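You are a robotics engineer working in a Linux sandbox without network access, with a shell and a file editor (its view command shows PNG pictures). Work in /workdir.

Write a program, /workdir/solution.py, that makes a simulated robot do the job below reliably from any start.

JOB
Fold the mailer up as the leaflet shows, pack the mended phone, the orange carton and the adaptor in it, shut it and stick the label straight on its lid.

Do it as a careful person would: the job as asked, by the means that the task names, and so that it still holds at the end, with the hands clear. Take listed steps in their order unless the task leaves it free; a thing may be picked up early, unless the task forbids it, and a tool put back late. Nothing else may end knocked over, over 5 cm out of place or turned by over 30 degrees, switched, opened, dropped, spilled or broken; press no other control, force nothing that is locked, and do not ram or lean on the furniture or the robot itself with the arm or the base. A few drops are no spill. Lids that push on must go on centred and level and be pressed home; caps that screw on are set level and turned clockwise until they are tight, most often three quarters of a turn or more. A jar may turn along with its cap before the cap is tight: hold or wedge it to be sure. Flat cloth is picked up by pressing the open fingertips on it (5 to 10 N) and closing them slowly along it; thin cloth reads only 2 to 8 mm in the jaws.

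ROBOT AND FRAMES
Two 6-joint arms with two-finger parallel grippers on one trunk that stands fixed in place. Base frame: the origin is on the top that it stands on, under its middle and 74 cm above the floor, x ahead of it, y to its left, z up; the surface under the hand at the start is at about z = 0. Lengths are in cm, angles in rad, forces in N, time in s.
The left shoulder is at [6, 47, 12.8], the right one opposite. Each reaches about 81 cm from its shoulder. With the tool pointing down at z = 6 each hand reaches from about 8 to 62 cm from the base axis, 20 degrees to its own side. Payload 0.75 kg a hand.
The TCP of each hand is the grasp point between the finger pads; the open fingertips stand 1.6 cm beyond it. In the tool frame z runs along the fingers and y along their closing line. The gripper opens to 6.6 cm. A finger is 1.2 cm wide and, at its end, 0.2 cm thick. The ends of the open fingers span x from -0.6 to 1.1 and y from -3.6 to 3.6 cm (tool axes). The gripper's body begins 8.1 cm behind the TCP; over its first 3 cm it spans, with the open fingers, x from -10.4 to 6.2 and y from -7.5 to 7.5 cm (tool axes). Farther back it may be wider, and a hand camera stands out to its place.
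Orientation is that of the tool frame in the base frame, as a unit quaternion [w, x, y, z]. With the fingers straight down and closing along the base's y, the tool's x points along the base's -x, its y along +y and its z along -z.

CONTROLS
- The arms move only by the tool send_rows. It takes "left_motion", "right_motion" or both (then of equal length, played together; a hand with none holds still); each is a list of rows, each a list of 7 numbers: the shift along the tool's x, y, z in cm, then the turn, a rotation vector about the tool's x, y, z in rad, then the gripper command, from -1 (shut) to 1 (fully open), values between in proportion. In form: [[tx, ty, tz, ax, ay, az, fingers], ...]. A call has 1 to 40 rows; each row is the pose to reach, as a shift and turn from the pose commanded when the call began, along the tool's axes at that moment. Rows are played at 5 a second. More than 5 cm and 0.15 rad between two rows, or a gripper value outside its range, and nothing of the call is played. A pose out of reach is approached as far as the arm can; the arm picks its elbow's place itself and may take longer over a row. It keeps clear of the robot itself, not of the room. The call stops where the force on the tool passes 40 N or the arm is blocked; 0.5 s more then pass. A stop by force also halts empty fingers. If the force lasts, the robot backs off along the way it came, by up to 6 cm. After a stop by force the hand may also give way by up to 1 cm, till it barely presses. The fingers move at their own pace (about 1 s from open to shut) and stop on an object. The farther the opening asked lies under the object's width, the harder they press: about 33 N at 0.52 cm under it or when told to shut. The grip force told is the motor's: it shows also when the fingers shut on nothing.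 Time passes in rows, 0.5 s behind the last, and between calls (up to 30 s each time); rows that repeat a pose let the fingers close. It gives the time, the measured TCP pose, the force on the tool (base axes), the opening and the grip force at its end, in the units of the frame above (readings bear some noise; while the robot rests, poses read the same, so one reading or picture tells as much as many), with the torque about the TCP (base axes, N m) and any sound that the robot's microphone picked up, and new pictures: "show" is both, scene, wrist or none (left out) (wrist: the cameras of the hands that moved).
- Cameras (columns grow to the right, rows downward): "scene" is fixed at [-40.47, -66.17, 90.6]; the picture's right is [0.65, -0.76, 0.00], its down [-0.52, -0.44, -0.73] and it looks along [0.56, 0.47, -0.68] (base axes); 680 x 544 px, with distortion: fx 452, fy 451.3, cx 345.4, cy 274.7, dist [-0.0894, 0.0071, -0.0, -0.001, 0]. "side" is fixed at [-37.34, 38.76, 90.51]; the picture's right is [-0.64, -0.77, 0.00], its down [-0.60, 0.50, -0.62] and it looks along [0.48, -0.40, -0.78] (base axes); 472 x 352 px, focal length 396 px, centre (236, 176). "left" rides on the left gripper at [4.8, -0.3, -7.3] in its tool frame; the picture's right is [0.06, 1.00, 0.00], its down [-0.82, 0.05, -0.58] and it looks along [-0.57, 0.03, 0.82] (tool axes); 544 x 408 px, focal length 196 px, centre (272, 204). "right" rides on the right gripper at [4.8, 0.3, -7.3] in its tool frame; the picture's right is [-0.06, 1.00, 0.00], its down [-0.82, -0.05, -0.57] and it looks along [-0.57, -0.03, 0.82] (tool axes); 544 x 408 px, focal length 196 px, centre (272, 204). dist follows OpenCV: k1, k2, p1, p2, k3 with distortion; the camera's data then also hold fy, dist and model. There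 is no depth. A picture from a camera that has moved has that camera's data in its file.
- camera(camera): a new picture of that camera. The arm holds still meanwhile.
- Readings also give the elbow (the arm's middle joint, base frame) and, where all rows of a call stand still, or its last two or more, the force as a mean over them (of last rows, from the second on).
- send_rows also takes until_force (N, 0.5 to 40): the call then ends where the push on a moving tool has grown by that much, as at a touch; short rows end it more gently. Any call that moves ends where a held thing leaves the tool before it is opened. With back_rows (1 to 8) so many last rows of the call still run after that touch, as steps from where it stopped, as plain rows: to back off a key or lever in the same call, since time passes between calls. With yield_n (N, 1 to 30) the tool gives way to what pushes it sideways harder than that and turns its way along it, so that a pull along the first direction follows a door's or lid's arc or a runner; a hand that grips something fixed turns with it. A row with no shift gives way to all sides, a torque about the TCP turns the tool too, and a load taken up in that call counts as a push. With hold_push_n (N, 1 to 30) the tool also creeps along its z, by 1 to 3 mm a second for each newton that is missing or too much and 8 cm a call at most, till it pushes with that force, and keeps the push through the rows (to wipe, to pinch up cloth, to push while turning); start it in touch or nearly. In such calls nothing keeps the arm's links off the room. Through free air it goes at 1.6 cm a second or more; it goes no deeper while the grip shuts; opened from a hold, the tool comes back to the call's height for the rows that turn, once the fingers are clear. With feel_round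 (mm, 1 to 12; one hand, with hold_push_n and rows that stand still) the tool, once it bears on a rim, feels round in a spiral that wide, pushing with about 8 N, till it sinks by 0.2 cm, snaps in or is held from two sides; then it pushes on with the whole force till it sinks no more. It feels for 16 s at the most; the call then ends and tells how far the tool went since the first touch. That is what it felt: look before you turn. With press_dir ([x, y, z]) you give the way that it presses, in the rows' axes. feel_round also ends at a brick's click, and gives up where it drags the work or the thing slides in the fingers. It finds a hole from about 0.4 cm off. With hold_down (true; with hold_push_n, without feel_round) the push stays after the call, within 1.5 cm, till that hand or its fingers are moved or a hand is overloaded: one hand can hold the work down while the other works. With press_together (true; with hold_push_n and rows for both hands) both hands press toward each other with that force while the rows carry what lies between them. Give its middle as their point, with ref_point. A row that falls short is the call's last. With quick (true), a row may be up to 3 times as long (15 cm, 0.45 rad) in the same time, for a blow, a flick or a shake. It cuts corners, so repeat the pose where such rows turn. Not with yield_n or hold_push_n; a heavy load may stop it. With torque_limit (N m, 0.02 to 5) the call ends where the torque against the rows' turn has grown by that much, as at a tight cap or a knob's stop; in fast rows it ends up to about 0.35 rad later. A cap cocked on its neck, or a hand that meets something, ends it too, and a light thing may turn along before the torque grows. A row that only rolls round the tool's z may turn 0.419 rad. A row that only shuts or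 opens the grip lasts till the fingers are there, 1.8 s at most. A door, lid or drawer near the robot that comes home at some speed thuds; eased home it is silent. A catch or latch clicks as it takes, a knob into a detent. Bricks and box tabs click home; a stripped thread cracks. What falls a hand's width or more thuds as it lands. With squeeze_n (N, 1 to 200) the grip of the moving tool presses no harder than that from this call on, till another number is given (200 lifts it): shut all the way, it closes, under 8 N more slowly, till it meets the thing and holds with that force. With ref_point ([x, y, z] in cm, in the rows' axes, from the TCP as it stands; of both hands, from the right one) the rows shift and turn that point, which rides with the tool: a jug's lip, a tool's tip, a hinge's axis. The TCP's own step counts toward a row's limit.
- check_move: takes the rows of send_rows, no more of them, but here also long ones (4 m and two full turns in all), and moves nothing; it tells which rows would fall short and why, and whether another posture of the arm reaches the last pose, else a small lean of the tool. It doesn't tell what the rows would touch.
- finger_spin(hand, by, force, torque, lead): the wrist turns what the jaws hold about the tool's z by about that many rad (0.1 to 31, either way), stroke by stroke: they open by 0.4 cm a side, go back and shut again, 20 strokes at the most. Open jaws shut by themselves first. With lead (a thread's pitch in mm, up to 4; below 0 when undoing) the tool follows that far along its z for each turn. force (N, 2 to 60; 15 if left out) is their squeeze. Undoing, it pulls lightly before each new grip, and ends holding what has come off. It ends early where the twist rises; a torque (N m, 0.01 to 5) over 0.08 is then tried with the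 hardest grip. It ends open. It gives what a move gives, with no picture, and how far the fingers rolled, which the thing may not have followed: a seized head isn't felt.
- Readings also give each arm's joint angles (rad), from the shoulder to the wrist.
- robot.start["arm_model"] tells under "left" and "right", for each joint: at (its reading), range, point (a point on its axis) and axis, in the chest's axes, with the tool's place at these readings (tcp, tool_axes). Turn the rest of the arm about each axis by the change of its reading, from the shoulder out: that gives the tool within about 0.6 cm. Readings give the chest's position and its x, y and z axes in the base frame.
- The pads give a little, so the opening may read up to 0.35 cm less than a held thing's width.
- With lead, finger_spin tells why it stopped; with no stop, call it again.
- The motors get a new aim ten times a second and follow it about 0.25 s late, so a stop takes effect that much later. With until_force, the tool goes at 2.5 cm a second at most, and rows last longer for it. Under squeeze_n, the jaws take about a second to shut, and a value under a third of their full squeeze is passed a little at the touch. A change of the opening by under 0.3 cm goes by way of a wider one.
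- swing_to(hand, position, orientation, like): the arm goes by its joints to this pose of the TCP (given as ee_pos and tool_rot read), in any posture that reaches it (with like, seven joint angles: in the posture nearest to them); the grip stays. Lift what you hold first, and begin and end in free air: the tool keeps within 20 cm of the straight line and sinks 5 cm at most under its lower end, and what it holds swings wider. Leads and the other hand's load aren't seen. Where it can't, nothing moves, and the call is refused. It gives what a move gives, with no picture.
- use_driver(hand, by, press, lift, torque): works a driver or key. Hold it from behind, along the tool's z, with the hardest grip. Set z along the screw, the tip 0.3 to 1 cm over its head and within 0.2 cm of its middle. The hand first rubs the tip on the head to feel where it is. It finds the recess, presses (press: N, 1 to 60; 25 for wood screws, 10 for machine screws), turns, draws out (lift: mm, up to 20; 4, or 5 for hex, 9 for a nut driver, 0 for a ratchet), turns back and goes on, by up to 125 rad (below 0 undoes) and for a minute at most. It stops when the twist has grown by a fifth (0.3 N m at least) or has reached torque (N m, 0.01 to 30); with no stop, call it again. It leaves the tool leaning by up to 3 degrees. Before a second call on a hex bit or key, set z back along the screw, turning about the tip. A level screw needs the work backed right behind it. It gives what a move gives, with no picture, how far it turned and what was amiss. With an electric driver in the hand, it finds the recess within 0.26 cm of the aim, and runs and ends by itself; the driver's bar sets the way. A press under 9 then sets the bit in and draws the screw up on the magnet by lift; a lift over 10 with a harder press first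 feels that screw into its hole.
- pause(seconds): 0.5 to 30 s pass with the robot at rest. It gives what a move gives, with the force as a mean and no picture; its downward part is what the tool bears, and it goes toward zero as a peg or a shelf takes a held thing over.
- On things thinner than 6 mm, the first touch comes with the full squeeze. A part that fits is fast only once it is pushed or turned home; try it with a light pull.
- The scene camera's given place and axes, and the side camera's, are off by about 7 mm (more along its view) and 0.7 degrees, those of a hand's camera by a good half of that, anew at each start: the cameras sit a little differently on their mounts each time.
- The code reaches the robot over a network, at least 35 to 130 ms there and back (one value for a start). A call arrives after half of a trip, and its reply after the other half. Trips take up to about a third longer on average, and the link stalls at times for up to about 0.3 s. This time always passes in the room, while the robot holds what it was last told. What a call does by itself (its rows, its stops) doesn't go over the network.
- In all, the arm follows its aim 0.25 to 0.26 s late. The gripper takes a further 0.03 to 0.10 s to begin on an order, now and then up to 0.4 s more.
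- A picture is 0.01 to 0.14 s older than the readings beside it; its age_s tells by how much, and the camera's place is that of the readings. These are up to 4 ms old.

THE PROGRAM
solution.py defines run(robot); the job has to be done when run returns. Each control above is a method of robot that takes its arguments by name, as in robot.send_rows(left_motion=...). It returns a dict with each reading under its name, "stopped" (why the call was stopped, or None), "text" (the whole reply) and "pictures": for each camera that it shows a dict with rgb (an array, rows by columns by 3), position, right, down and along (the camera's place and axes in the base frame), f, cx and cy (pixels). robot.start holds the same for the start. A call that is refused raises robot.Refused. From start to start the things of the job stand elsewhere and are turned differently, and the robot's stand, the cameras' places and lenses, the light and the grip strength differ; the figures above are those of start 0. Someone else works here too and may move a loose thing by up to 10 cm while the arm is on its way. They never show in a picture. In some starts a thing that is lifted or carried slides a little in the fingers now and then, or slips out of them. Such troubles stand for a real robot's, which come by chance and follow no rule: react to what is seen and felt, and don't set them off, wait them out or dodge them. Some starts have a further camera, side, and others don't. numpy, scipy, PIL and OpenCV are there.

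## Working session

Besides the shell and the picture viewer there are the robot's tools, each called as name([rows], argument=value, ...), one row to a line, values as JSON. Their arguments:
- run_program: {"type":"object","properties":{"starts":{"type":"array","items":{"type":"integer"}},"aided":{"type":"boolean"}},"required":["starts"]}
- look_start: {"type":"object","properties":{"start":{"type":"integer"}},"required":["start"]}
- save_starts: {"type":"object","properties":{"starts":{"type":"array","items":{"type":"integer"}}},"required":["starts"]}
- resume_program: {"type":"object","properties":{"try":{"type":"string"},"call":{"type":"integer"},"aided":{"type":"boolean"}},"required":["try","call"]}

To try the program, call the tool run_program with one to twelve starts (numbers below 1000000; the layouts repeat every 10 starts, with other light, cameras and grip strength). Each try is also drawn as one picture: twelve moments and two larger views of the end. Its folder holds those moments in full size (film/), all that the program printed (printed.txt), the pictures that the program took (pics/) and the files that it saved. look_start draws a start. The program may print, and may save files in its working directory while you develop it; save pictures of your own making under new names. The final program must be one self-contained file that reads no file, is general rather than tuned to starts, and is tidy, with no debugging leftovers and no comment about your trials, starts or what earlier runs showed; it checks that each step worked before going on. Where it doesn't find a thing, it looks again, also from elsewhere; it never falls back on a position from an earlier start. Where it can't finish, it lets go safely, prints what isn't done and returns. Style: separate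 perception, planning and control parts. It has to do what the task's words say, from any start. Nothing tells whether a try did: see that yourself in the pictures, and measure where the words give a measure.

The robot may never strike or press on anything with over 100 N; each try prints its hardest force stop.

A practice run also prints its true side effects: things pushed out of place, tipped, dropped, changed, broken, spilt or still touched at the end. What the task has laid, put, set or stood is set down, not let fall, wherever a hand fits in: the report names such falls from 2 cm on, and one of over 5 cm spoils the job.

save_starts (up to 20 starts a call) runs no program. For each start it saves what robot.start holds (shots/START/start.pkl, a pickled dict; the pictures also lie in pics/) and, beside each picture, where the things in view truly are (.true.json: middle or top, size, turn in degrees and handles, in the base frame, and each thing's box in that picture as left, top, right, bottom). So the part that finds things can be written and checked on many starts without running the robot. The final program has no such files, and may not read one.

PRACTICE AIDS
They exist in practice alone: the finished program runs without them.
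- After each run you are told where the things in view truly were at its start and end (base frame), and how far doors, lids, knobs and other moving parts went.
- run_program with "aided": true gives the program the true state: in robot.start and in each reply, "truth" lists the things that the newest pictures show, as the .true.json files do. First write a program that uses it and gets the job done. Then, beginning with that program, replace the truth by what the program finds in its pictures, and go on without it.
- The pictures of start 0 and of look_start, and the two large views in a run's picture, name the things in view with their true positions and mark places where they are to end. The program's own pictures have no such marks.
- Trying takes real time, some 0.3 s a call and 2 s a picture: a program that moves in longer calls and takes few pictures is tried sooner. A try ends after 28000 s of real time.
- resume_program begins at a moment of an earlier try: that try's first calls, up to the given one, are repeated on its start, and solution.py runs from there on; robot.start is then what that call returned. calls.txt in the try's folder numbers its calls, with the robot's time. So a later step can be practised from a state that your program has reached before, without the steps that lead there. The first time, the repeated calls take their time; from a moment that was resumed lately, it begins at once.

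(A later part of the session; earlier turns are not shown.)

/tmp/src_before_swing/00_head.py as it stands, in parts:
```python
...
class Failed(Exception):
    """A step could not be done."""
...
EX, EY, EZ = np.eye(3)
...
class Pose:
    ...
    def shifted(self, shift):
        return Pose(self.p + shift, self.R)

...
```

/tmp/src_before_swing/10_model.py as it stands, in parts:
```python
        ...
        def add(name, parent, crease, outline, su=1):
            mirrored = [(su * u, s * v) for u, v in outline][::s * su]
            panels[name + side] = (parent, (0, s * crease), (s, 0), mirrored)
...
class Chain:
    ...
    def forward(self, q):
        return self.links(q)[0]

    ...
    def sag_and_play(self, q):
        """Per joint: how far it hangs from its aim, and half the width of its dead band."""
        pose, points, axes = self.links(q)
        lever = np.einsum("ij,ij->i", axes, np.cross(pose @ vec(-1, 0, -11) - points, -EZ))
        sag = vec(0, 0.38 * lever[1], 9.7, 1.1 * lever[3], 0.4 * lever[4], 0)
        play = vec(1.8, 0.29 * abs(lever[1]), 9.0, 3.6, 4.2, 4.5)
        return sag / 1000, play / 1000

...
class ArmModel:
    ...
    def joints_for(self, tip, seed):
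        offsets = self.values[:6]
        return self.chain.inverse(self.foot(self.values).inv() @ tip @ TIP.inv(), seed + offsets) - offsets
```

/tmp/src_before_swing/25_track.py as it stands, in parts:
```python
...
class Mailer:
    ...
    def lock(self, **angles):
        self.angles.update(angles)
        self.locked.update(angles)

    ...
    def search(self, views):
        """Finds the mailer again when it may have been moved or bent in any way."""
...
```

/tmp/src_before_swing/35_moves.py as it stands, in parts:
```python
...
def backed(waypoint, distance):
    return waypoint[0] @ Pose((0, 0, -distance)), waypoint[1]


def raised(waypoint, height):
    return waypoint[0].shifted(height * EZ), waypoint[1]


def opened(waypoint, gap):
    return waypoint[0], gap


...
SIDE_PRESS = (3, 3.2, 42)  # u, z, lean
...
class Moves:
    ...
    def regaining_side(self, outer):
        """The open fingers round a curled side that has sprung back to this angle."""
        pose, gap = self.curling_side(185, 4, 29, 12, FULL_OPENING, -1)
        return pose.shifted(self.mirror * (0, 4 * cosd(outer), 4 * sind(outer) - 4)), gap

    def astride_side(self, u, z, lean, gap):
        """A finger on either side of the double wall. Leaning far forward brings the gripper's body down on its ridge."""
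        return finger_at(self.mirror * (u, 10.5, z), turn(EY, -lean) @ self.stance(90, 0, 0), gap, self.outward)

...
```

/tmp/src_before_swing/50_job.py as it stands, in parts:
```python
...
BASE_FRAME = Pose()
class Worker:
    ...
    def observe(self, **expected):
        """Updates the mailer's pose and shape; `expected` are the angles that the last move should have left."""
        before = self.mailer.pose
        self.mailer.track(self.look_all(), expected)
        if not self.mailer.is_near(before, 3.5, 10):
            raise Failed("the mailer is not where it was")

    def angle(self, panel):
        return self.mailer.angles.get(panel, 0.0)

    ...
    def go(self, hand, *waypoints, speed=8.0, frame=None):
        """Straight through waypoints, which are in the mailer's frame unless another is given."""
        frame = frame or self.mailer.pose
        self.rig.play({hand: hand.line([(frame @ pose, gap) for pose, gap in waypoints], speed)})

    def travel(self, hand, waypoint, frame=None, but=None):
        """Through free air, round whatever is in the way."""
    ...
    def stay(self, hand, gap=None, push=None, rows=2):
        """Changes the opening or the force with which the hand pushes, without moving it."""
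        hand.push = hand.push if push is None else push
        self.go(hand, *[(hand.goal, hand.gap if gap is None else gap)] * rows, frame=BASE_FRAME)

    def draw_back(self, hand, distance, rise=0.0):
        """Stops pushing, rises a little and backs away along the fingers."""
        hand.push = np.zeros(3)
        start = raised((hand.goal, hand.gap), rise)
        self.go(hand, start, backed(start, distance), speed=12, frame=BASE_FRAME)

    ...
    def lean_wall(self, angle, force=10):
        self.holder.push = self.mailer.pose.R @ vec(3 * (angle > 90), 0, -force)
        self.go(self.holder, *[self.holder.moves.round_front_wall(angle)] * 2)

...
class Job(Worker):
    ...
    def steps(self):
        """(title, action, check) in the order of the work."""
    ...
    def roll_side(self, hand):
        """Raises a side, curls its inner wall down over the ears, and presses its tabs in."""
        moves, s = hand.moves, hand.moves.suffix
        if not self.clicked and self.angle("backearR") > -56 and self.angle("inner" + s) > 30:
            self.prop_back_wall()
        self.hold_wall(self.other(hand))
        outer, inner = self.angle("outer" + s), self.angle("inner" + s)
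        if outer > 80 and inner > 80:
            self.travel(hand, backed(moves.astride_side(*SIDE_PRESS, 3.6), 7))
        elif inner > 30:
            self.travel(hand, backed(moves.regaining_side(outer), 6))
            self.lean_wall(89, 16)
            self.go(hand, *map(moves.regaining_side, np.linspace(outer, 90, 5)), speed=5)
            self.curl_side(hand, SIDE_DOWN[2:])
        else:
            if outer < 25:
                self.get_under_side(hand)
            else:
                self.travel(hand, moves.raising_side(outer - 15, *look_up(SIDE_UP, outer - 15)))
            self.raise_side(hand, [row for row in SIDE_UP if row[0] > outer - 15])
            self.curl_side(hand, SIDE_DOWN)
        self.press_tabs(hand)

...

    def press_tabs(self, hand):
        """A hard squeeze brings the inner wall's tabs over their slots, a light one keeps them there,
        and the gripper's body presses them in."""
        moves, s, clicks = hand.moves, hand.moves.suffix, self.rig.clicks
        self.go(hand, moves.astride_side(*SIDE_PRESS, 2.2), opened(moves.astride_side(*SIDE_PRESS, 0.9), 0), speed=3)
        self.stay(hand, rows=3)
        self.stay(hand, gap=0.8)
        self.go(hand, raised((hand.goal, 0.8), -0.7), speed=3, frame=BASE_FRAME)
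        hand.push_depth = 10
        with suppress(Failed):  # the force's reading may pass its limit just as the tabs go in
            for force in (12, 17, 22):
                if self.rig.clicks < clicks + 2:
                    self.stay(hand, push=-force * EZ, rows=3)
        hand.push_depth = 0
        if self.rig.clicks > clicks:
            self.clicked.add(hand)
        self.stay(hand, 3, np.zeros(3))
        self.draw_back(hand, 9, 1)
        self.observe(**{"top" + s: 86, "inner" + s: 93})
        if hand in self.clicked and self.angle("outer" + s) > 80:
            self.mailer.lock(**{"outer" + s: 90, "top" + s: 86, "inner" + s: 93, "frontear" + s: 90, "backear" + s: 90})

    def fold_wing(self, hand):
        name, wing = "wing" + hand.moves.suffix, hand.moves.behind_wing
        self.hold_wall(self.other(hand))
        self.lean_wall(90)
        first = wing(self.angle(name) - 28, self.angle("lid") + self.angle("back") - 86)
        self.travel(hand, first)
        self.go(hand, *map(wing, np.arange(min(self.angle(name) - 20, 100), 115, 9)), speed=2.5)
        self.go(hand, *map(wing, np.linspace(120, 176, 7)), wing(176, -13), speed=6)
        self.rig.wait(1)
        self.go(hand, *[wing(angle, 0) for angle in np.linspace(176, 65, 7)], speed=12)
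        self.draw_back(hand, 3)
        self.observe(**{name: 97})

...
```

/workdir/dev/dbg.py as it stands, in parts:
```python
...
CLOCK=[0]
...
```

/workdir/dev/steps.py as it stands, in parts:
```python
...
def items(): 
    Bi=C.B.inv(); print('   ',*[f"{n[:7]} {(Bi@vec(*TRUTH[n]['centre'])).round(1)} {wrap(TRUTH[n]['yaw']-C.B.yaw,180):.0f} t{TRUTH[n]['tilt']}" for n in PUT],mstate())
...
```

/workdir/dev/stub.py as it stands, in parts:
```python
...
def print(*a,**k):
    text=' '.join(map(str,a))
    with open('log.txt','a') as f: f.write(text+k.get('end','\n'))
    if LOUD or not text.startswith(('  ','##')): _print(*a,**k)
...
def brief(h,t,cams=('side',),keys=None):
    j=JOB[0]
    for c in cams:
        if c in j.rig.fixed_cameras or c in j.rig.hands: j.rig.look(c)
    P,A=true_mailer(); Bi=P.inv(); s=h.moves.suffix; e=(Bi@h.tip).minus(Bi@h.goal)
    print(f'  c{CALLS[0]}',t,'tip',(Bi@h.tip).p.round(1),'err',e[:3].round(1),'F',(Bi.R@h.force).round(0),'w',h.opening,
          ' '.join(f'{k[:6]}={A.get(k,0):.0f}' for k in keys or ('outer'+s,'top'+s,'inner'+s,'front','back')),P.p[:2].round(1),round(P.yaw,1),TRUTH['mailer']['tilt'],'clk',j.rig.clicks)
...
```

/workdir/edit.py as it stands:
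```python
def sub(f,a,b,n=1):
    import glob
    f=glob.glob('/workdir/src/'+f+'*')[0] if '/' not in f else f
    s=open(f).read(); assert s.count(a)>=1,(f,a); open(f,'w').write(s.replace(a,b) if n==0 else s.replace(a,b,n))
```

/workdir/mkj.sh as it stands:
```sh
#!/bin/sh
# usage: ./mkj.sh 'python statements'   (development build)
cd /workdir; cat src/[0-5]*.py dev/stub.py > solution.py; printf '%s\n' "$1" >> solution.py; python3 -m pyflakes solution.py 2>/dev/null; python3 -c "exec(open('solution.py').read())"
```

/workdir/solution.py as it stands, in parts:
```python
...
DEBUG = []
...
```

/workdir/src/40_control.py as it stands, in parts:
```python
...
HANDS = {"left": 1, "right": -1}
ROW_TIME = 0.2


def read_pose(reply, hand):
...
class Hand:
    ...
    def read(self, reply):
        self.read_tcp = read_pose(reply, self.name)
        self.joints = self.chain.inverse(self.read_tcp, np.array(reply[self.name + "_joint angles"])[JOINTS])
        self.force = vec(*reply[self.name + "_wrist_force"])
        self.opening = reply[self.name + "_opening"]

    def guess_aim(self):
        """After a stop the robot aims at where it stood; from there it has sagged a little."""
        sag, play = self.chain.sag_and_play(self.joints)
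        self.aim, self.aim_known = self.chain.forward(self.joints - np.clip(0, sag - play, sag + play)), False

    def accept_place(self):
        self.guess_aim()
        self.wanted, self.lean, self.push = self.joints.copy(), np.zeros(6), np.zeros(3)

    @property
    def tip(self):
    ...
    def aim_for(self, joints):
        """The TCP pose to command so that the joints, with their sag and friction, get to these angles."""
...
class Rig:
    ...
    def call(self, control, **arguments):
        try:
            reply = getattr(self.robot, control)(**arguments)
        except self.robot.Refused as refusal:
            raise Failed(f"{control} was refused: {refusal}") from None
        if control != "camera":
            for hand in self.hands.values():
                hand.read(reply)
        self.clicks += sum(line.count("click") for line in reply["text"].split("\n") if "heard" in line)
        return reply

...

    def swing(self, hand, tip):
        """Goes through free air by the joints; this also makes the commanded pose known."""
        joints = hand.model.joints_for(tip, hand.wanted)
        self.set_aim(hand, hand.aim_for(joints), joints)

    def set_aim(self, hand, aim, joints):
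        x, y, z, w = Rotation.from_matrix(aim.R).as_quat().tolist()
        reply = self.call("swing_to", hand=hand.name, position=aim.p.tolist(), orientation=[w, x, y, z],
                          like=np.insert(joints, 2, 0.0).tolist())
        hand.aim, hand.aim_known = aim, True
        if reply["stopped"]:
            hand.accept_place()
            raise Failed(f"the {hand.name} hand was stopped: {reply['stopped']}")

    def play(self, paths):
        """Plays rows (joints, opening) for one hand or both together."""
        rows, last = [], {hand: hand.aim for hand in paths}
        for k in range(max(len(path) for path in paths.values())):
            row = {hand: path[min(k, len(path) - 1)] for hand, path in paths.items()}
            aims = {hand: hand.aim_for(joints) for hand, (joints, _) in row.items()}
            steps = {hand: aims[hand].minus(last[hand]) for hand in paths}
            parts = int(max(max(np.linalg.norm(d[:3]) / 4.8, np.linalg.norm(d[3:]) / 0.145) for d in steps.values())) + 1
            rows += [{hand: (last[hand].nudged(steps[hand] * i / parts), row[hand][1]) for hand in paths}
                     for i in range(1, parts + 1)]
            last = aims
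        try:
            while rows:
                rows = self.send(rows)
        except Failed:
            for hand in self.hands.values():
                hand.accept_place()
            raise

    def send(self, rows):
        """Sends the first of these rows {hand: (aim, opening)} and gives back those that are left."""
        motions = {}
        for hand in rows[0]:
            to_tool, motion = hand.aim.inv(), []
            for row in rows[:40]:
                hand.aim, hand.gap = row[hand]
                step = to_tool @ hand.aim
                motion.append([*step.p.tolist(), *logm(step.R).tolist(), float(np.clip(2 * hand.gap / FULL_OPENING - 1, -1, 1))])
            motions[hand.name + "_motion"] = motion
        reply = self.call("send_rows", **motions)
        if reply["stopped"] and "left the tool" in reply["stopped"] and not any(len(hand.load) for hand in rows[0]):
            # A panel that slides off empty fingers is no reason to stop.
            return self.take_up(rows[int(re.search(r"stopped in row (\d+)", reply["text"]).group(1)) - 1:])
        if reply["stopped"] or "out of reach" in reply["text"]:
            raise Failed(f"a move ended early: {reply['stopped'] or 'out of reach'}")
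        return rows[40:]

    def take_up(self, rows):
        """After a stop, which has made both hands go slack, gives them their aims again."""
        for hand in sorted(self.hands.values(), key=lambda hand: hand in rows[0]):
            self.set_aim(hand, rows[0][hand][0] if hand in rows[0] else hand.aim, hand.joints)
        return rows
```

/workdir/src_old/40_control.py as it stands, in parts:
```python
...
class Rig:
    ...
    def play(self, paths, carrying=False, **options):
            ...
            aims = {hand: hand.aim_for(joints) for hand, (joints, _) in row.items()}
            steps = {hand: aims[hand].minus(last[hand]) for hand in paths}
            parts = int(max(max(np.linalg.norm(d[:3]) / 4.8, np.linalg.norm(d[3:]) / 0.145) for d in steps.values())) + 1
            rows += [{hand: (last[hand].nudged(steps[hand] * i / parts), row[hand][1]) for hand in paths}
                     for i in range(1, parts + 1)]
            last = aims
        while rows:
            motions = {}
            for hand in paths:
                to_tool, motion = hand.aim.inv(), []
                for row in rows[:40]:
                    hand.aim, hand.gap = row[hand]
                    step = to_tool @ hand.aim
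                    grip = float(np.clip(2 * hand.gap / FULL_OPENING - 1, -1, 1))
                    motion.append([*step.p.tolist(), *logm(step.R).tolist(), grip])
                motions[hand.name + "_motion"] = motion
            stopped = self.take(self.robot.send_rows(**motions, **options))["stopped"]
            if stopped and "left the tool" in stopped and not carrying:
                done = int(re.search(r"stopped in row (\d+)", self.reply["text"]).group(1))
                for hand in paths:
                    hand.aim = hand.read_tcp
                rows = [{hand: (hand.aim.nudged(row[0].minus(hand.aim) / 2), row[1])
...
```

```bash
cd /workdir; python3 - <<'EOF'
s=open('/workdir/src/40_control.py').read()
i=s.index('    def swing(self'); j=s.index('    def play(self')
s=s[:i]+'''    def swing(self, hand, tip):
        """Goes through free air by the joints; this also makes the commanded pose known."""
        joints = hand.model.joints_for(tip, hand.wanted)
        stopped = self.set_aim(hand, hand.aim_for(joints), joints)
        if stopped:
            self.give_in(f"the {hand.name} hand was stopped: {stopped}")

    def set_aim(self, hand, aim, joints):
        """Commands a pose outright, where rows only tell steps. Gives why it was stopped, if it was."""
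        x, y, z, w = Rotation.from_matrix(aim.R).as_quat().tolist()
        reply = self.call("swing_to", hand=hand.name, position=aim.p.tolist(), orientation=[w, x, y, z],
                          like=np.insert(joints, 2, 0.0).tolist())
        hand.aim, hand.aim_known = aim, True
        return reply["stopped"]

    def give_in(self, trouble):
        """A stop makes both hands go slack."""
        for hand in self.hands.values():
            hand.accept_place()
        raise Failed(trouble)

'''+s[j:]
s=s.replace('''        try:
            while rows:
                rows = self.send(rows)
        except Failed:
            for hand in self.hands.values():
                hand.accept_place()
            raise
''','''        while rows:
            rows = self.send(rows)
''')
i=s.index('        reply = self.call("send_rows"')
s=s[:i]+'''        reply = self.call("send_rows", **motions)
        stopped = reply["stopped"] or ("out of reach" if "out of reach" in reply["text"] else None)
        if not stopped:
            return rows[40:]
        if SLID_OFF in stopped and not any(len(hand.load) for hand in rows[0]):
            played = int(re.search(r"stopped in row (\\d+)", reply["text"]).group(1))
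            stopped = self.take_up({hand: aim for hand, (aim, _) in rows[played - 1].items()})
            if not stopped:
                return rows[played:]
        self.give_in(f"a move ended early: {stopped}")

    def take_up(self, aims):
        """A panel that slides off empty fingers is no reason to stop: both hands get their aims again."""
        aims = {**{hand: hand.aim for hand in self.hands.values() if hand not in aims}, **aims}
        for _ in range(5):
            stopped = next(filter(None, (self.set_aim(hand, aim, hand.joints) for hand, aim in aims.items())), None)
            if SLID_OFF not in (stopped or ""):
                break
        return stopped
'''
s=s.replace('''ROW_TIME = 0.2
''','''ROW_TIME = 0.2
SLID_OFF = "left the tool"
''')
s=s.replace('''    def guess_aim(self):
        """After a stop the robot aims at where it stood; from there it has sagged a little."""
        sag, play = self.chain.sag_and_play(self.joints)
        self.aim, self.aim_known = self.chain.forward(self.joints - np.clip(0, sag - play, sag + play)), False

    def accept_place(self):
        self.guess_aim()
''','''    def accept_place(self):
        """After a stop the robot aims at where it stood; from there it has sagged a little."""
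        sag, play = self.chain.sag_and_play(self.joints)
        self.aim, self.aim_known = self.chain.forward(self.joints - np.clip(0, sag - play, sag + play)), False
''')
s=s.replace('''            raise Failed(f"{control} was refused: {refusal}") from None''','''            self.give_in(f"{control} was refused: {refusal}")''')
open('/workdir/src/40_control.py','w').write(s)
EOF
sed -n 95,200p src/40_control.py
cat > /tmp/e2.py <<'EOF'
RESUME='119_start124/state_90.pkl'; LOUD=True
def EXP(job):
    h=job.left; brief(h,'before'); t=CLOCK[0]
    print(job.rig.take_up({h:h.aim})); brief(h,'swung')
    job.press_tabs(h); brief(h,'end')
EOF
./mkj.sh "$(cat /tmp/e2.py)"
```

```text
class Rig:
    """Both arms, the cameras and the microphone."""

    def __init__(self, robot):
        self.robot = robot
        self.hands = {name: Hand(robot.start, name) for name in HANDS}
        self.fixed_cameras = {name: None for name in robot.start["pictures"] if name not in HANDS}
        self.clicks = 0

    def call(self, control, **arguments):
        try:
            reply = getattr(self.robot, control)(**arguments)
        except self.robot.Refused as refusal:
            self.give_in(f"{control} was refused: {refusal}")
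        if control != "camera":
            for hand in self.hands.values():
                hand.read(reply)
        self.clicks += sum(line.count("click") for line in reply["text"].split("\n") if "heard" in line)
        return reply

    def look(self, name):
        view = View(self.call("camera", camera=name)["pictures"][name], name)
        if name in HANDS:
            hand = self.hands[name]
            view.joints, view.opening, view.pose = hand.joints, hand.opening, hand.model.camera(hand.joints)
        else:
            view.pose = self.fixed_cameras[name] or view.pose
        return view

    def look_all(self):
        return [self.look(name) for name in [*self.fixed_cameras, *self.hands]]

    def wait(self, seconds):
        self.call("pause", seconds=seconds)

    def swing(self, hand, tip):
        """Goes through free air by the joints; this also makes the commanded pose known."""
        joints = hand.model.joints_for(tip, hand.wanted)
        stopped = self.set_aim(hand, hand.aim_for(joints), joints)
        if stopped:
            self.give_in(f"the {hand.name} hand was stopped: {stopped}")

    def set_aim(self, hand, aim, joints):
        """Commands a pose outright, where rows only tell steps. Gives why it was stopped, if it was."""
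        x, y, z, w = Rotation.from_matrix(aim.R).as_quat().tolist()
        reply = self.call("swing_to", hand=hand.name, position=aim.p.tolist(), orientation=[w, x, y, z],
                          like=np.insert(joints, 2, 0.0).tolist())
        hand.aim, hand.aim_known = aim, True
        return reply["stopped"]

    def give_in(self, trouble):
        """A stop makes both hands go slack."""
        for hand in self.hands.values():
            hand.accept_place()
        raise Failed(trouble)

    def play(self, paths):
        """Plays rows (joints, opening) for one hand or both together."""
        rows, last = [], {hand: hand.aim for hand in paths}
        for k in range(max(len(path) for path in paths.values())):
            row = {hand: path[min(k, len(path) - 1)] for hand, path in paths.items()}
            aims = {hand: hand.aim_for(joints) for hand, (joints, _) in row.items()}
            steps = {hand: aims[hand].minus(last[hand]) for hand in paths}
            parts = int(max(max(np.linalg.norm(d[:3]) / 4.8, np.linalg.norm(d[3:]) / 0.145) for d in steps.values())) + 1
            rows += [{hand: (last[hand].nudged(steps[hand] * i / parts), row[hand][1]) for hand in paths}
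                     for i in range(1, parts + 1)]
            last = aims
        while rows:
            rows = self.send(rows)

    def send(self, rows):
        """Sends the first of these rows {hand: (aim, opening)} and gives back those that are left."""
        motions = {}
        for hand in rows[0]:
            to_tool, motion = hand.aim.inv(), []
            for row in rows[:40]:
                hand.aim, hand.gap = row[hand]
                step = to_tool @ hand.aim
                motion.append([*step.p.tolist(), *logm(step.R).tolist(), float(np.clip(2 * hand.gap / FULL_OPENING - 1, -1, 1))])
            motions[hand.name + "_motion"] = motion
        reply = self.call("send_rows", **motions)
        stopped = reply["stopped"] or ("out of reach" if "out of reach" in reply["text"] else None)
        if not stopped:
            return rows[40:]
        if SLID_OFF in stopped and not any(len(hand.load) for hand in rows[0]):
            played = int(re.search(r"stopped in row (\d+)", reply["text"]).group(1))
            stopped = self.take_up({hand: aim for hand, (aim, _) in rows[played - 1].items()})
            if not stopped:
                return rows[played:]
        self.give_in(f"a move ended early: {stopped}")

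    def take_up(self, aims):
        """A panel that slides off empty fingers is no reason to stop: both hands get their aims again."""
        aims = {**{hand: hand.aim for hand in self.hands.values() if hand not in aims}, **aims}
        for _ in range(5):
            stopped = next(filter(None, (self.set_aim(hand, aim, hand.joints) for hand, aim in aims.items())), None)
            if SLID_OFF not in (stopped or ""):
                break
        return stopped
```

resume_program(try="119_start124", call=266, aided=true)

```text
start 124: the program ran to its end; ended at 398 s after 18 calls; force stops 0; side effects: send box front is still touched; picture: runs/122_start124/film.png
truly, at the start (base frame, cm): mailer middle [17.5, -6.2, 0.2], turned -90.0 degrees; mended phone middle [5.6, 23.2, 0.8], turned -80.0 degrees; mailer inside top [17.9, -6.2, 0.3], turned -90.0 degrees; orange carton middle [15.2, 32.7, 0.8], turned -48.0 degrees; adaptor middle [33.2, 15.6, 1.1], turned -78.0 degrees; label middle [29.4, -33.5, 7.5], turned -90.0 degrees; mailer lid middle [36.8, -6.2, 0.2], turned to -0.0 degrees (shut 90.0, open 0.0); mailer back wall middle [27.3, -6.2, 0.2], turned to -0.0 degrees (shut 90.0, open 0.0); mailer right lid wing middle [36.8, -18.0, 0.2], turned to 0.0 degrees (shut 90.0, open 0.0); mailer tuck flap middle [46.0, -6.2, 0.2], turned to -0.0 degrees (shut 90.0, open 0.0); mailer right back ear middle [27.1, -18.9, 0.2], turned to 0.0 degrees (shut 90.0, open 0.0); mailer left lid wing middle [36.8, 5.7, 0.2], turned to 0.0 degrees (shut 90.0, open 0.0); mailer left back ear middle [27.1, 6.6, 0.2], turned to 0.0 degrees (shut 90.0, open 0.0); mailer left inner wall middle [17.6, 15.5, 0.2], turned to 0.0 degrees (shut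 90.0, open 0.0); mailer left wall top middle [17.6, 11.6, 0.2], turned to 0.0 degrees (shut 90.0, open 0.0); mailer left outer wall middle [17.6, 7.7, 0.2], turned to 0.0 degrees (shut 90.0, open 0.0)
truly, at the end (base frame, cm): mailer middle [21.8, -2.8, 0.2], turned -82.0 degrees; mended phone middle [30.0, 34.0, 0.8], turned 62.0 degrees; mailer inside top [22.2, -2.8, 0.3], turned -82.0 degrees; orange carton middle [15.2, 32.7, 0.8], turned -48.0 degrees; adaptor middle [36.8, 39.7, 1.1], turned -104.0 degrees; label middle [29.4, -33.5, 7.5], turned -89.0 degrees; mailer left wall top middle [20.4, 7.1, 7.3], turned to 83.7 degrees (shut 90.0, open 0.0); mailer right front ear middle [17.1, -16.3, 3.6], turned to -0.4 degrees (shut 90.0, open 0.0); mailer front wall middle [15.4, -3.6, 3.7], turned to 85.9 degrees (shut 90.0, open 0.0); mailer left front ear middle [16.9, 6.6, 3.8], turned to 89.5 degrees (shut 90.0, open 0.0); mailer left inner wall middle [20.5, 6.8, 3.8], turned to 95.7 degrees (shut 90.0, open 0.0); mailer left outer wall middle [20.4, 7.5, 3.7], turned to 89.6 degrees (shut 90.0, open 0.0); mailer right outer wall middle [23.6, -16.6, 0.2], turned to 0.1 degrees (shut 90.0, open 0.0); mailer left lid wing middle [27.4, 9.9, 13.3], turned to 7.1 degrees (shut 90.0, open 0.0); mailer right wall top middle [24.1, -20.4, 0.2], turned to -0.0 degrees (shut 90.0, open 0.0); mailer back wall middle [28.2, -2.0, 3.7], turned to 83.9 degrees (shut 90.0, open 0.0)
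truly, parts that move: mailer lid turns from 90 (shut) to 0 (open) degrees: -0 at the start, -0.1 to -0 on the way, -0.1 at the end; mailer back wall turns from 90 (shut) to 0 (open) degrees: -0 at the start, -0 to 84.6 on the way, 83.9 at the end; mailer right lid wing turns from 90 (shut) to 0 (open) degrees: 0 at the start, 0 to 0 on the way, 0 at the end; mailer tuck flap turns from 90 (shut) to 0 (open) degrees: -0 at the start, -0 to -0 on the way, -0 at the end; mailer right back ear turns from 90 (shut) to 0 (open) degrees: 0 at the start, 0 to 0 on the way, 0 at the end; mailer left lid wing turns from 90 (shut) to 0 (open) degrees: 0 at the start, 0 to 7.1 on the way, 7.1 at the end; mailer left back ear turns from 90 (shut) to 0 (open) degrees: 0 at the start, 0 to 0 on the way, 0 at the end; mailer left inner wall turns from 90 (shut) to 0 (open) degrees: 0 at the start, 0 to 109.1 on the way, 95.7 at the end
  c267 before tip [1.7 8.7 3.9] err [-1.1 -0.3  0.7] F [-4.  1.  4.] w 3.65 outerL=90 topL=90 innerL=54 front=86 back=84 [21.8 -2.8] 7.0 0 clk 0
   >> call 269 stopped (left hand): the held thing left the tool; the commanded pose is now the measured one [[-3.6, 1.1, 3.5], [1.5, 10.0, 19.7]] -> [[1.4, 0.1, -1.2], [0.0, 0.0, -0.9]]
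None
  c272 swung tip [2.3 8.8 3.2] err [-0.5 -0.2  0. ] F [-1.  0.  4.] w 3.55 outerL=89 topL=92 innerL=57 front=86 back=85 [21.8 -2.8] 7.0 0 clk 0
   >> call 277 heard: click, click
  c283 [21.8 -2.8] 8 t0 back=84 backearR=-61 wingL=7 backearL=92 innerL=96 topL=84 outerL=90 front=86 frontearL=90  [t2] ERR [0.02 0.08] 0.1 
  c284 end tip [-2.9 10.1 10.1] err [ 0.1 -0.1 -0.1] F [ 1. -0. -8.] w 2.98 outerL=90 topL=84 innerL=96 front=86 back=84 [21.8 -2.8] 8.0 0 clk 2
```

```bash
cd /workdir; python3 - <<'EOF'
exec(open('/workdir/edit.py').read())
sub('40','''        hand.aim, hand.aim_known = aim, True
''','''        hand.aim, hand.aim_known = aim, not reply["stopped"]
''')
sub('40','''        rows, last = [], {hand: hand.aim for hand in paths}
''','''        for hand in paths:
            if not hand.aim_known:
                with suppress(Failed):
                    self.set_aim(hand, hand.aim, hand.joints)
        rows, last = [], {hand: hand.aim for hand in paths}
''')
sub('50','''        if outer > 80 and inner > 80:
            self.travel(hand, backed(moves.astride_side(*SIDE_PRESS, 3.6), 7))
        elif inner > 30:
            self.travel(hand, backed(moves.regaining_side(outer), 6))
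            self.lean_wall(89, 16)
            self.go(hand, *map(moves.regaining_side, np.linspace(outer, 90, 5)), speed=5)
''','''        if outer > 80 and inner > 80:
            self.travel(hand, backed(moves.astride_side(*SIDE_PRESS, 3.6), 7))
        elif inner > 30:
            self.travel(hand, backed(moves.regaining_side(outer), 8))
            self.lean_wall(89, 16)
            self.observe()
            outer = self.angle("outer" + s)
            self.go(hand, backed(moves.regaining_side(outer), 6), *map(moves.regaining_side, np.linspace(outer, 90, 5)), speed=5)
''')
s=open('/workdir/src/50_job.py').read()
i=s.index('    def press_tabs'); j=s.index('    def fold_wing')
s=s[:i]+'''    def press_tabs(self, hand):
        """A hard squeeze brings the inner wall's tabs over their slots, a light one keeps them there,
        and the gripper's body presses them in."""
        s, clicks = hand.moves.suffix, self.rig.clicks
        for further in (0, 0.5, 1):
            astride = partial(hand.moves.astride_side, SIDE_PRESS[0] + further, *SIDE_PRESS[1:])
            self.go(hand, astride(2.2), opened(astride(0.9), 0), speed=3)
            self.stay(hand, rows=3)
            self.stay(hand, gap=0.8)
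            self.go(hand, raised((hand.goal, 0.8), -0.7), speed=3, frame=BASE_FRAME)
            hand.push_depth = 10
            with suppress(Failed):  # the force's reading may pass its limit just as the tabs go in
                for force in (12, 17, 22):
                    if self.rig.clicks < clicks + 2:
                        self.stay(hand, push=-force * EZ, rows=3)
            hand.push_depth = 0
            self.stay(hand, 3, np.zeros(3))
            if self.rig.clicks > clicks:
                self.clicked.add(hand)
            if hand in self.clicked:
                break
            self.lean_wall(89, 16)
            self.rig.swing(hand, self.mailer.pose @ astride(3)[0].shifted(0.5 * EZ))
            self.observe()
        self.draw_back(hand, 9, 1)
        if hand in self.clicked:
            self.observe(**{"top" + s: 86, "inner" + s: 93})
            if self.angle("outer" + s) > 80:
                self.mailer.lock(**{"outer" + s: 90, "top" + s: 86, "inner" + s: 93, "frontear" + s: 90, "backear" + s: 90})

'''+s[j:]
open('/workdir/src/50_job.py','w').write(s)
EOF
cat > /tmp/e2.py <<'EOF'
RESUME='119_start124/state_90.pkl'; LOUD=True
def EXP(job):
    h=job.left; brief(h,'before'); h.aim_known=job.right.aim_known=True
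    job.press_tabs(h); brief(h,'end')
EOF
./mkj.sh "$(cat /tmp/e2.py)"; cat src/25_track.py
```

```text
# ---- the mailer, in any state of folding ----

TABLE_CORNERS = np.array([(-3, -60, 0), (56, -60, 0), (56, 58, 0), (-3, 58, 0)], float)
NAMES = list(PANELS)


def lineage(name):
    return [name] + lineage(PANELS[name][0]) if name else []


# Which panels a crease carries, and for each edge point the panel next to it in the flat blank.
CARRIES = np.array([[crease in lineage(name) for name in NAMES] for crease in NAMES])
EDGE_PROBES = EDGE_POINTS + 0.7 * EDGE_OUTWARD
EDGE_NEIGHBOUR = np.argmin([beside_panel(name, EDGE_PROBES) for name in NAMES], axis=0)


def fill_outline(image, view, points, scale):
    """Paints a flat polygon, given by many points on its outline."""
    pixels = view.project(points[view.depth(points) > 0.5])
    if len(pixels) > 2:
        cv2.fillPoly(image, [(((pixels + 0.5) / scale - 0.5) * 8).astype(np.int32)], 1, shift=3)


def covered(view, edges, scale=1):
    """The pixels that show the mailer, given its edge points."""
    mask = np.zeros((view.red.shape[0] // scale, view.red.shape[1] // scale), np.uint8)
    for points in np.split(edges, np.flatnonzero(np.diff(EDGE_OWNER)) + 1):
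        fill_outline(mask, view, points, scale)
    return mask


class Silhouette:
    """A small picture of where a view shows card (+) and where it shows the table (-), in cm² a pixel."""

    def __init__(self, view):
        self.view = view
        self.scale, self.area = (4, 0.08) if view.name in HANDS else (2, 0.25)
        height, width = view.red.shape
        before_table = np.zeros((height, width), np.uint8)
        rim = np.linspace(TABLE_CORNERS, np.roll(TABLE_CORNERS, -1, 0), 150, axis=1).reshape(-1, 3)
        fill_outline(before_table, view, rim, 1)
        evidence = (view.card & (view.yellow < 0.5)) * np.float32(before_table) - view.table
        self.evidence = self.area * cv2.resize(evidence, (width // self.scale, height // self.scale), interpolation=cv2.INTER_AREA)

    def score(self, edges):
        return self.evidence[covered(self.view, edges, self.scale) > 0].sum()

    def misfit(self, edges):
        """The area that is clearly not as these edges say."""
        mask, margin = covered(self.view, edges, self.scale), np.ones((3, 3))
        return (np.maximum(-self.evidence, 0)[cv2.erode(mask, margin) > 0].sum()
                + np.maximum(cv2.erode(self.evidence, margin), 0)[cv2.dilate(mask, margin) == 0].sum())


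class Shape:
    """The mailer's edges and creases in the base frame."""

    def __init__(self, pose, angles):
        self.poses = [pose @ panel for panel in panel_poses(angles).values()]
        self.turns, self.shifts = np.array([p.R for p in self.poses]), np.array([p.p for p in self.poses])
        self.points = self.carry(EDGE_POINTS, EDGE_OWNER)
        self.along, self.outward = (self.carry(v, EDGE_OWNER) - self.shifts[EDGE_OWNER] for v in (EDGE_ALONG, EDGE_OUTWARD))
        self.across = self.turns[EDGE_OWNER, :, 2]

    def carry(self, points, panels):
        return np.einsum("nij,nj->ni", self.turns[panels], points) + self.shifts[panels]

    def visible(self, eye):
        """Which edge points are neither on a flat crease nor behind a panel."""
        seen = ON_RIM | (np.linalg.norm(self.carry(EDGE_PROBES, EDGE_NEIGHBOUR) - self.carry(EDGE_PROBES, EDGE_OWNER), axis=1) > 0.3)
        for name, pose in zip(NAMES, self.poses):
            start, ends = pose.inv() @ eye - CARD / 2 * EZ, pose.inv() @ self.points - CARD / 2 * EZ
            behind = ends[:, 2] * np.sign(start[2]) < -0.1
            hits = start + (ends[behind] - start) * (start[2] / (start[2] - ends[behind, 2]))[:, None]
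            seen[behind] &= beside_panel(name, hits) > 0
        return seen

    def motions(self):
        """How each edge point moves for a degree more in each crease."""
        creases = [(pose @ vec(*point, CARD / 2), pose.R @ vec(*axis, 0)) for pose, (_, point, axis, _) in zip(self.poses, PANELS.values())]
        return np.array([np.radians(np.cross(axis, self.points - point)) * carries[EDGE_OWNER, None]
                         for (point, axis), carries in zip(creases, CARRIES)])


def match_edges(view, camera, shape, reach):
    """Looks for the mailer's edges within `reach` cm of where they should be.

    Gives the numbers of the points found, the direction in which each tells
    something, how far off it is that way, and its trust.
    """
    chosen = np.flatnonzero(shape.visible(camera.p) & (view.depth(shape.points, camera) > 3))
    points, along, outward, across = (v[chosen] for v in (shape.points, shape.along, shape.outward, shape.across))
    rays = points - camera.p
    way = np.cross(along, rays)
    way *= (np.sign((way * outward).sum(1)) / np.linalg.norm(way, axis=1))[:, None]
    points = points + across * CARD / 2 * np.sign((way * across).sum(1))[:, None]
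    pixels, normal = view.normals(points, along, way, camera)
    per_cm = ((view.project(points + 0.05 * way, camera) - pixels) * normal).sum(1) / 0.05
    pitch = np.maximum(0.5, per_cm * reach / 24)
    steps = np.arange(-30, 31)
    line = pixels[:, None] + normal[:, None] * (pitch[:, None] * steps)[..., None]
    not_red, light = sample(view.not_red, line, 0), np.log(sample(view.red, line, 1))
    card, table = sample(np.float32(view.card), line, 0) > 0.5, sample(np.float32(view.table), line, 0) > 0.5
    outline = (not_red[:, 4:-8] - not_red[:, 8:-4]) * (card[:, :-12] & table[:, 12:])
    shading = np.minimum(np.abs(light[:, 4:-8] - light[:, 8:-4]), 0.3) * (card[:, :-12] & card[:, 12:])
    near = np.exp(-0.5 * (pitch[:, None] * steps[6:-6] / np.maximum(per_cm * reach, 2)[:, None]) ** 4)
    step, strength = best_step(np.maximum(outline, shading) * near, steps[6:-6])
    trust = np.where((outline * near).max(1, initial=0) > 0.2, 1.0, 0.3) * (strength > 0.08) / (0.1 ** 2 + (0.6 / per_cm) ** 2)
    keep = (trust > 0) & (np.linalg.norm(np.cross(along, rays), axis=1) > 0.3 * np.linalg.norm(rays, axis=1))
    return chosen[keep], way[keep], (step * pitch / per_cm)[keep], trust[keep]


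def fit_shape(views, pose, angles, spreads, reaches=(1.5, 1.0, 0.6, 0.4, 0.3)):
    """Pose and angles that fit the pictures' edges best. Each camera may be a little off, too."""
    camera_spreads = [np.repeat((0.12, 0.004) if view.name in HANDS else (0.06, 0.0005), 3) for view in views]
    prior = np.diag(np.concatenate([(1.5, 1.5, 0.1, 0.01, 0.01, 0.08), [spreads[name] for name in NAMES], *camera_spreads]) ** -2.0)
    start, count = np.array([angles.get(name, 0.0) for name in NAMES]), 6 + len(NAMES)
    x = np.zeros(len(prior))
    for reach in reaches:
        place = pose.nudged(x[:6])
        shape = Shape(place, dict(zip(NAMES, start + x[6:count])))
        motions, rows = shape.motions(), []
        for k, view in enumerate(views):
            own = slice(count + 6 * k, count + 6 * k + 6)
            camera = view.pose.nudged(x[own])
            found, way, off, trust = match_edges(view, camera, shape, reach)
            jac = np.zeros((len(found), len(x)))
            jac[:, :6] = np.c_[way, np.cross(shape.points[found] - place.p, way)]
            jac[:, 6:count] = np.einsum("kni,ni->nk", motions[:, found], way)
            jac[:, own] = -np.c_[way, np.cross(shape.points[found] - camera.p, way)]
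            rows.append((jac, off, trust))
        jac, off, trust = (np.concatenate(column) for column in zip(*rows))
        step = np.zeros(len(x))
        for tolerance in (reach, 0.6 * reach, 0.4 * reach, 0.4 * reach):
            weight = 0.3 * trust / (1 + ((off - jac @ step) / tolerance) ** 2) ** 2 / (1 + (reach / 0.6) ** 2)
            step = np.linalg.solve(jac.T @ (jac * weight[:, None]) + prior, jac.T @ (weight * off) - prior @ x)
        x += step
    place = pose.nudged(x[:6])
    return flat_pose(*place.p[:2], place.yaw), dict(zip(NAMES, start + x[6:count]))


# The angles that a panel may have when nothing holds it, and the shapes (top, inner wall) that a side may spring back to.
FREE_ANGLES = {"back": (0, 100), "front": (0, 100), "base": (0, 30), "lid": (-10, 95), "tuck": (0, 100),
               **{name + side: span for side in SIDES for name, span in (("frontear", (0, 110)), ("backear", (-65, 110)), ("wing", (0, 110)))}}
CURLS = [(0, 0), (12, 8), (25, 25), (45, 58)]


class Mailer:
    """Where the mailer is and how it is folded. Panels in `locked` can no longer move."""

    def __init__(self):
        self.pose, self.angles, self.locked = None, {}, set()
        self.usual_misfit = np.inf

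    def lock(self, **angles):
        self.angles.update(angles)
        self.locked.update(angles)

    def is_near(self, place, distance, degrees):
        return np.linalg.norm(self.pose.p - place.p) < distance and abs(wrap(self.pose.yaw - place.yaw)) < degrees

    def is_under(self, x, y):
        """Whether a thing with its middle here would lie on the base."""
        local = self.pose.inv() @ np.stack(np.broadcast_arrays(x, y, 0), -1)
        return (np.abs(local[..., :2]) < (HALF_DEPTH - 1.5, HALF_WIDTH - 2.5)).all(-1)

    def edges(self, pose=None, **angles):
        return (pose or self.pose) @ folded_edges({**self.angles, **angles})

    def score(self, silhouettes, pose=None, **angles):
        edges = self.edges(pose, **angles)
        return sum(silhouette.score(edges) for silhouette in silhouettes)

    def misfit(self, silhouettes):
        return np.mean([each.misfit(self.edges()) for each in silhouettes if each.view.name not in HANDS])

    def choose(self, silhouettes, options):
        """Takes other angles where they explain the pictures clearly better."""
        def merit(angles):
            change = sum(abs(angle - self.angles.get(name, 0.0)) for name, angle in angles.items())
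            return self.score(silhouettes, **angles) - min(change / 4, 8)

        self.angles.update(max([{}] + [angles for angles in options if self.locked.isdisjoint(angles)], key=merit))

    def sweep(self, silhouettes, name, low, high):
        self.choose(silhouettes, [{name: angle} for angle in np.arange(low, high, 5.0)])

    def slide(self, silhouettes):
        """Takes another place where that explains the pictures clearly better."""
        for step in (5, 2.5, 2.5, 1.2, 1.2):
            places = [self.pose @ flat_pose(*step * vec(x, y, 3 * yaw)) for x, y, yaw in product((0, -1, 1), repeat=3)]
            self.pose = max(places, key=lambda place: self.score(silhouettes, place) + 4 * (place is places[0]))

    def refine(self, views, loose=()):
        spreads = {name: 0.3 if name in self.locked else 10 if name in loose else 2.5 for name in NAMES}
        self.pose, angles = fit_shape(views, self.pose, self.angles, spreads)
        self.angles.update({name: angle for name, angle in angles.items() if name not in self.locked})

    def track(self, views, expected):
        """Follows the mailer over a move that should have left the `expected` angles."""
        silhouettes = [Silhouette(view) for view in views]
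        before = {name: self.angles.get(name, 0.0) for name in expected}
        self.angles.update(expected)
        self.refine(views, expected)
        for name in sorted(expected, key=NAMES.index):
            self.sweep(silhouettes, name, min(before[name], expected[name]) - 10, max(before[name], expected[name]) + 20)
        self.refine(views, expected)
        if self.misfit(silhouettes) > self.usual_misfit + 12:
            self.search(views)
        self.usual_misfit = self.misfit(silhouettes)

    def search(self, views):
        """Finds the mailer again when it may have been moved or bent in any way."""
        silhouettes = [Silhouette(view) for view in views]
        for _ in range(2):
            self.slide(silhouettes)
            for s in SIDES:
                self.choose(silhouettes, [{"outer" + s: outer, "top" + s: top, "inner" + s: inner}
                                          for outer in range(0, 76, 15) for top, inner in CURLS])
            for name, span in FREE_ANGLES.items():
                self.sweep(silhouettes, name, *span)
            self.refine(views, NAMES)
        self.usual_misfit = self.misfit(silhouettes)
```

resume_program(try="119_start124", call=266, aided=true)

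```text
start 124: the program ran to its end; ended at 406 s after 27 calls; force stops 0; side effects: send box front is still touched; picture: runs/123_start124/film.png
truly, at the start (base frame, cm): mailer middle [17.5, -6.2, 0.2], turned -90.0 degrees; mended phone middle [5.6, 23.2, 0.8], turned -80.0 degrees; mailer inside top [17.9, -6.2, 0.3], turned -90.0 degrees; orange carton middle [15.2, 32.7, 0.8], turned -48.0 degrees; adaptor middle [33.2, 15.6, 1.1], turned -78.0 degrees; label middle [29.4, -33.5, 7.5], turned -90.0 degrees; mailer lid middle [36.8, -6.2, 0.2], turned to -0.0 degrees (shut 90.0, open 0.0); mailer back wall middle [27.3, -6.2, 0.2], turned to -0.0 degrees (shut 90.0, open 0.0); mailer right lid wing middle [36.8, -18.0, 0.2], turned to 0.0 degrees (shut 90.0, open 0.0); mailer tuck flap middle [46.0, -6.2, 0.2], turned to -0.0 degrees (shut 90.0, open 0.0); mailer right back ear middle [27.1, -18.9, 0.2], turned to 0.0 degrees (shut 90.0, open 0.0); mailer left lid wing middle [36.8, 5.7, 0.2], turned to 0.0 degrees (shut 90.0, open 0.0); mailer left back ear middle [27.1, 6.6, 0.2], turned to 0.0 degrees (shut 90.0, open 0.0); mailer left inner wall middle [17.6, 15.5, 0.2], turned to 0.0 degrees (shut 90.0, open 0.0); mailer left wall top middle [17.6, 11.6, 0.2], turned to 0.0 degrees (shut 90.0, open 0.0); mailer left outer wall middle [17.6, 7.7, 0.2], turned to 0.0 degrees (shut 90.0, open 0.0)
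truly, at the end (base frame, cm): mailer middle [21.7, -2.8, 0.2], turned -82.0 degrees; mended phone middle [30.0, 34.0, 0.8], turned 62.0 degrees; mailer inside top [22.1, -2.7, 0.3], turned -82.0 degrees; orange carton middle [15.2, 32.7, 0.8], turned -48.0 degrees; adaptor middle [36.8, 39.7, 1.1], turned -104.0 degrees; label middle [29.4, -33.5, 7.5], turned -89.0 degrees; mailer left wall top middle [20.3, 7.1, 7.3], turned to 82.1 degrees (shut 90.0, open 0.0); mailer right front ear middle [17.1, -16.4, 3.6], turned to -0.4 degrees (shut 90.0, open 0.0); mailer front wall middle [15.3, -3.7, 3.7], turned to 85.1 degrees (shut 90.0, open 0.0); mailer left front ear middle [16.6, 6.6, 3.8], turned to 89.5 degrees (shut 90.0, open 0.0); mailer left inner wall middle [20.3, 6.7, 3.9], turned to 97.3 degrees (shut 90.0, open 0.0); mailer left outer wall middle [20.2, 7.4, 3.7], turned to 89.6 degrees (shut 90.0, open 0.0); mailer left lid wing middle [27.2, 10.0, 13.2], turned to 7.1 degrees (shut 90.0, open 0.0); mailer right outer wall middle [23.7, -16.6, 0.2], turned to 0.1 degrees (shut 90.0, open 0.0); mailer right wall top middle [24.2, -20.4, 0.2], turned to -0.0 degrees (shut 90.0, open 0.0); mailer back wall middle [28.2, -1.9, 3.7], turned to 83.9 degrees (shut 90.0, open 0.0)
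truly, parts that move: mailer lid turns from 90 (shut) to 0 (open) degrees: -0 at the start, -0.1 to -0 on the way, -0.1 at the end; mailer back wall turns from 90 (shut) to 0 (open) degrees: -0 at the start, -0 to 84.5 on the way, 83.9 at the end; mailer right lid wing turns from 90 (shut) to 0 (open) degrees: 0 at the start, 0 to 0 on the way, 0 at the end; mailer tuck flap turns from 90 (shut) to 0 (open) degrees: -0 at the start, -0 to -0 on the way, -0 at the end; mailer right back ear turns from 90 (shut) to 0 (open) degrees: 0 at the start, 0 to 0 on the way, 0 at the end; mailer left lid wing turns from 90 (shut) to 0 (open) degrees: 0 at the start, 0 to 7.1 on the way, 7.1 at the end; mailer left back ear turns from 90 (shut) to 0 (open) degrees: 0 at the start, 0 to 90.1 on the way, 89.5 at the end; mailer left inner wall turns from 90 (shut) to 0 (open) degrees: 0 at the start, 0 to 110.2 on the way, 97.3 at the end
  c267 before tip [1.7 8.7 3.9] err [-1.1 -0.3  0.7] F [-4.  1.  4.] w 3.65 outerL=90 topL=90 innerL=54 front=86 back=84 [21.8 -2.8] 7.0 0 clk 0
  c281 [21.7 -2.8] 8 t0 back=83 backearR=-61 wingL=7 backearL=89 innerL=81 topL=72 outerL=89 front=86 frontearL=90  [t3] ERR [-0.01  0.13] 0.6 innerL-22 topL+11
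   >> call 286 heard: click, click
  c292 [21.7 -2.8] 8 t0 innerL=97 topL=82  [t2] ERR [0.01 0.1 ] 0.7 backearR+6 innerL-5
  c293 end tip [-2.6 10.  10.3] err [-0.  -0.2  0.1] F [ 0.  0. -7.] w 3.0 outerL=90 topL=82 innerL=97 front=85 back=84 [21.7 -2.8] 8.0 0 clk 2
```

```bash
cd /workdir; cat > mkfinal.sh <<'EOF'
#!/bin/sh
cd /workdir; cat src/[0-5]*.py | grep -v DEBUG > solution.py; python3 -m pyflakes solution.py; python3 -c "exec(open('solution.py').read())"
EOF
chmod +x mkfinal.sh; grep -n -B1 -A1 DEBUG src/*.py; ./mkfinal.sh; wc solution.py
```

```text
src/20_vision.py-198-            best = flat_pose(*(centre - half + size + vec(*place) / scale), yaw), score
src/20_vision.py:199:    DEBUG.append(best[1])
src/20_vision.py-200-    return best[0] if best[1] > 0.5 else None
--
src/27_things.py-102-                           for yaw in ((0, 30, -30, 90) if name == "adaptor" else (0,))), key=lambda fit: fit[1])
src/27_things.py:103:        DEBUG.append((contrast, found))
src/27_things.py-104-        if contrast > 0.5 and found > 0.65:
--
src/27_things.py-115-                                top, top + 1.5 * np.sign(top), range(0, 180, 10), mailer.is_under)
src/27_things.py:116:    DEBUG.append((contrast,))
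src/27_things.py-117-    return contrast > 0.33
--
src/27_things.py-130-    pose, found = fit_outline(views, images, guess, rim_of(rest, (0, 1, 2)), 0, ON_A_PLANE)
src/27_things.py:131:    DEBUG.append((contrast, found))
src/27_things.py-132-    return pose if contrast > 0.9 and found > 0.75 else None
--
src/27_things.py-141-    held = flat.inv() @ pose
src/27_things.py:142:    DEBUG.append((found, held.p, np.degrees(logm(held.R))))
src/27_things.py-143-    return (free + held.p[0], Pose((held.p[1], 0, 0), turn(EY, held.yaw))) if found > 0.7 else None
--
src/27_things.py-150-    pose, found = fit_outline(views, images, guess, rim_of(whole), 0, (2, 2, 0.3, 0.02, 0.02, 0.3))
src/27_things.py:151:    DEBUG.append((found,))
src/27_things.py-152-    return lid.inv() @ pose if found > 0.7 else None
--
src/27_things.py-154-
src/27_things.py:155:DEBUG = []
  2464  14388 120625 solution.py
python3.13: No module named pyflakes
```

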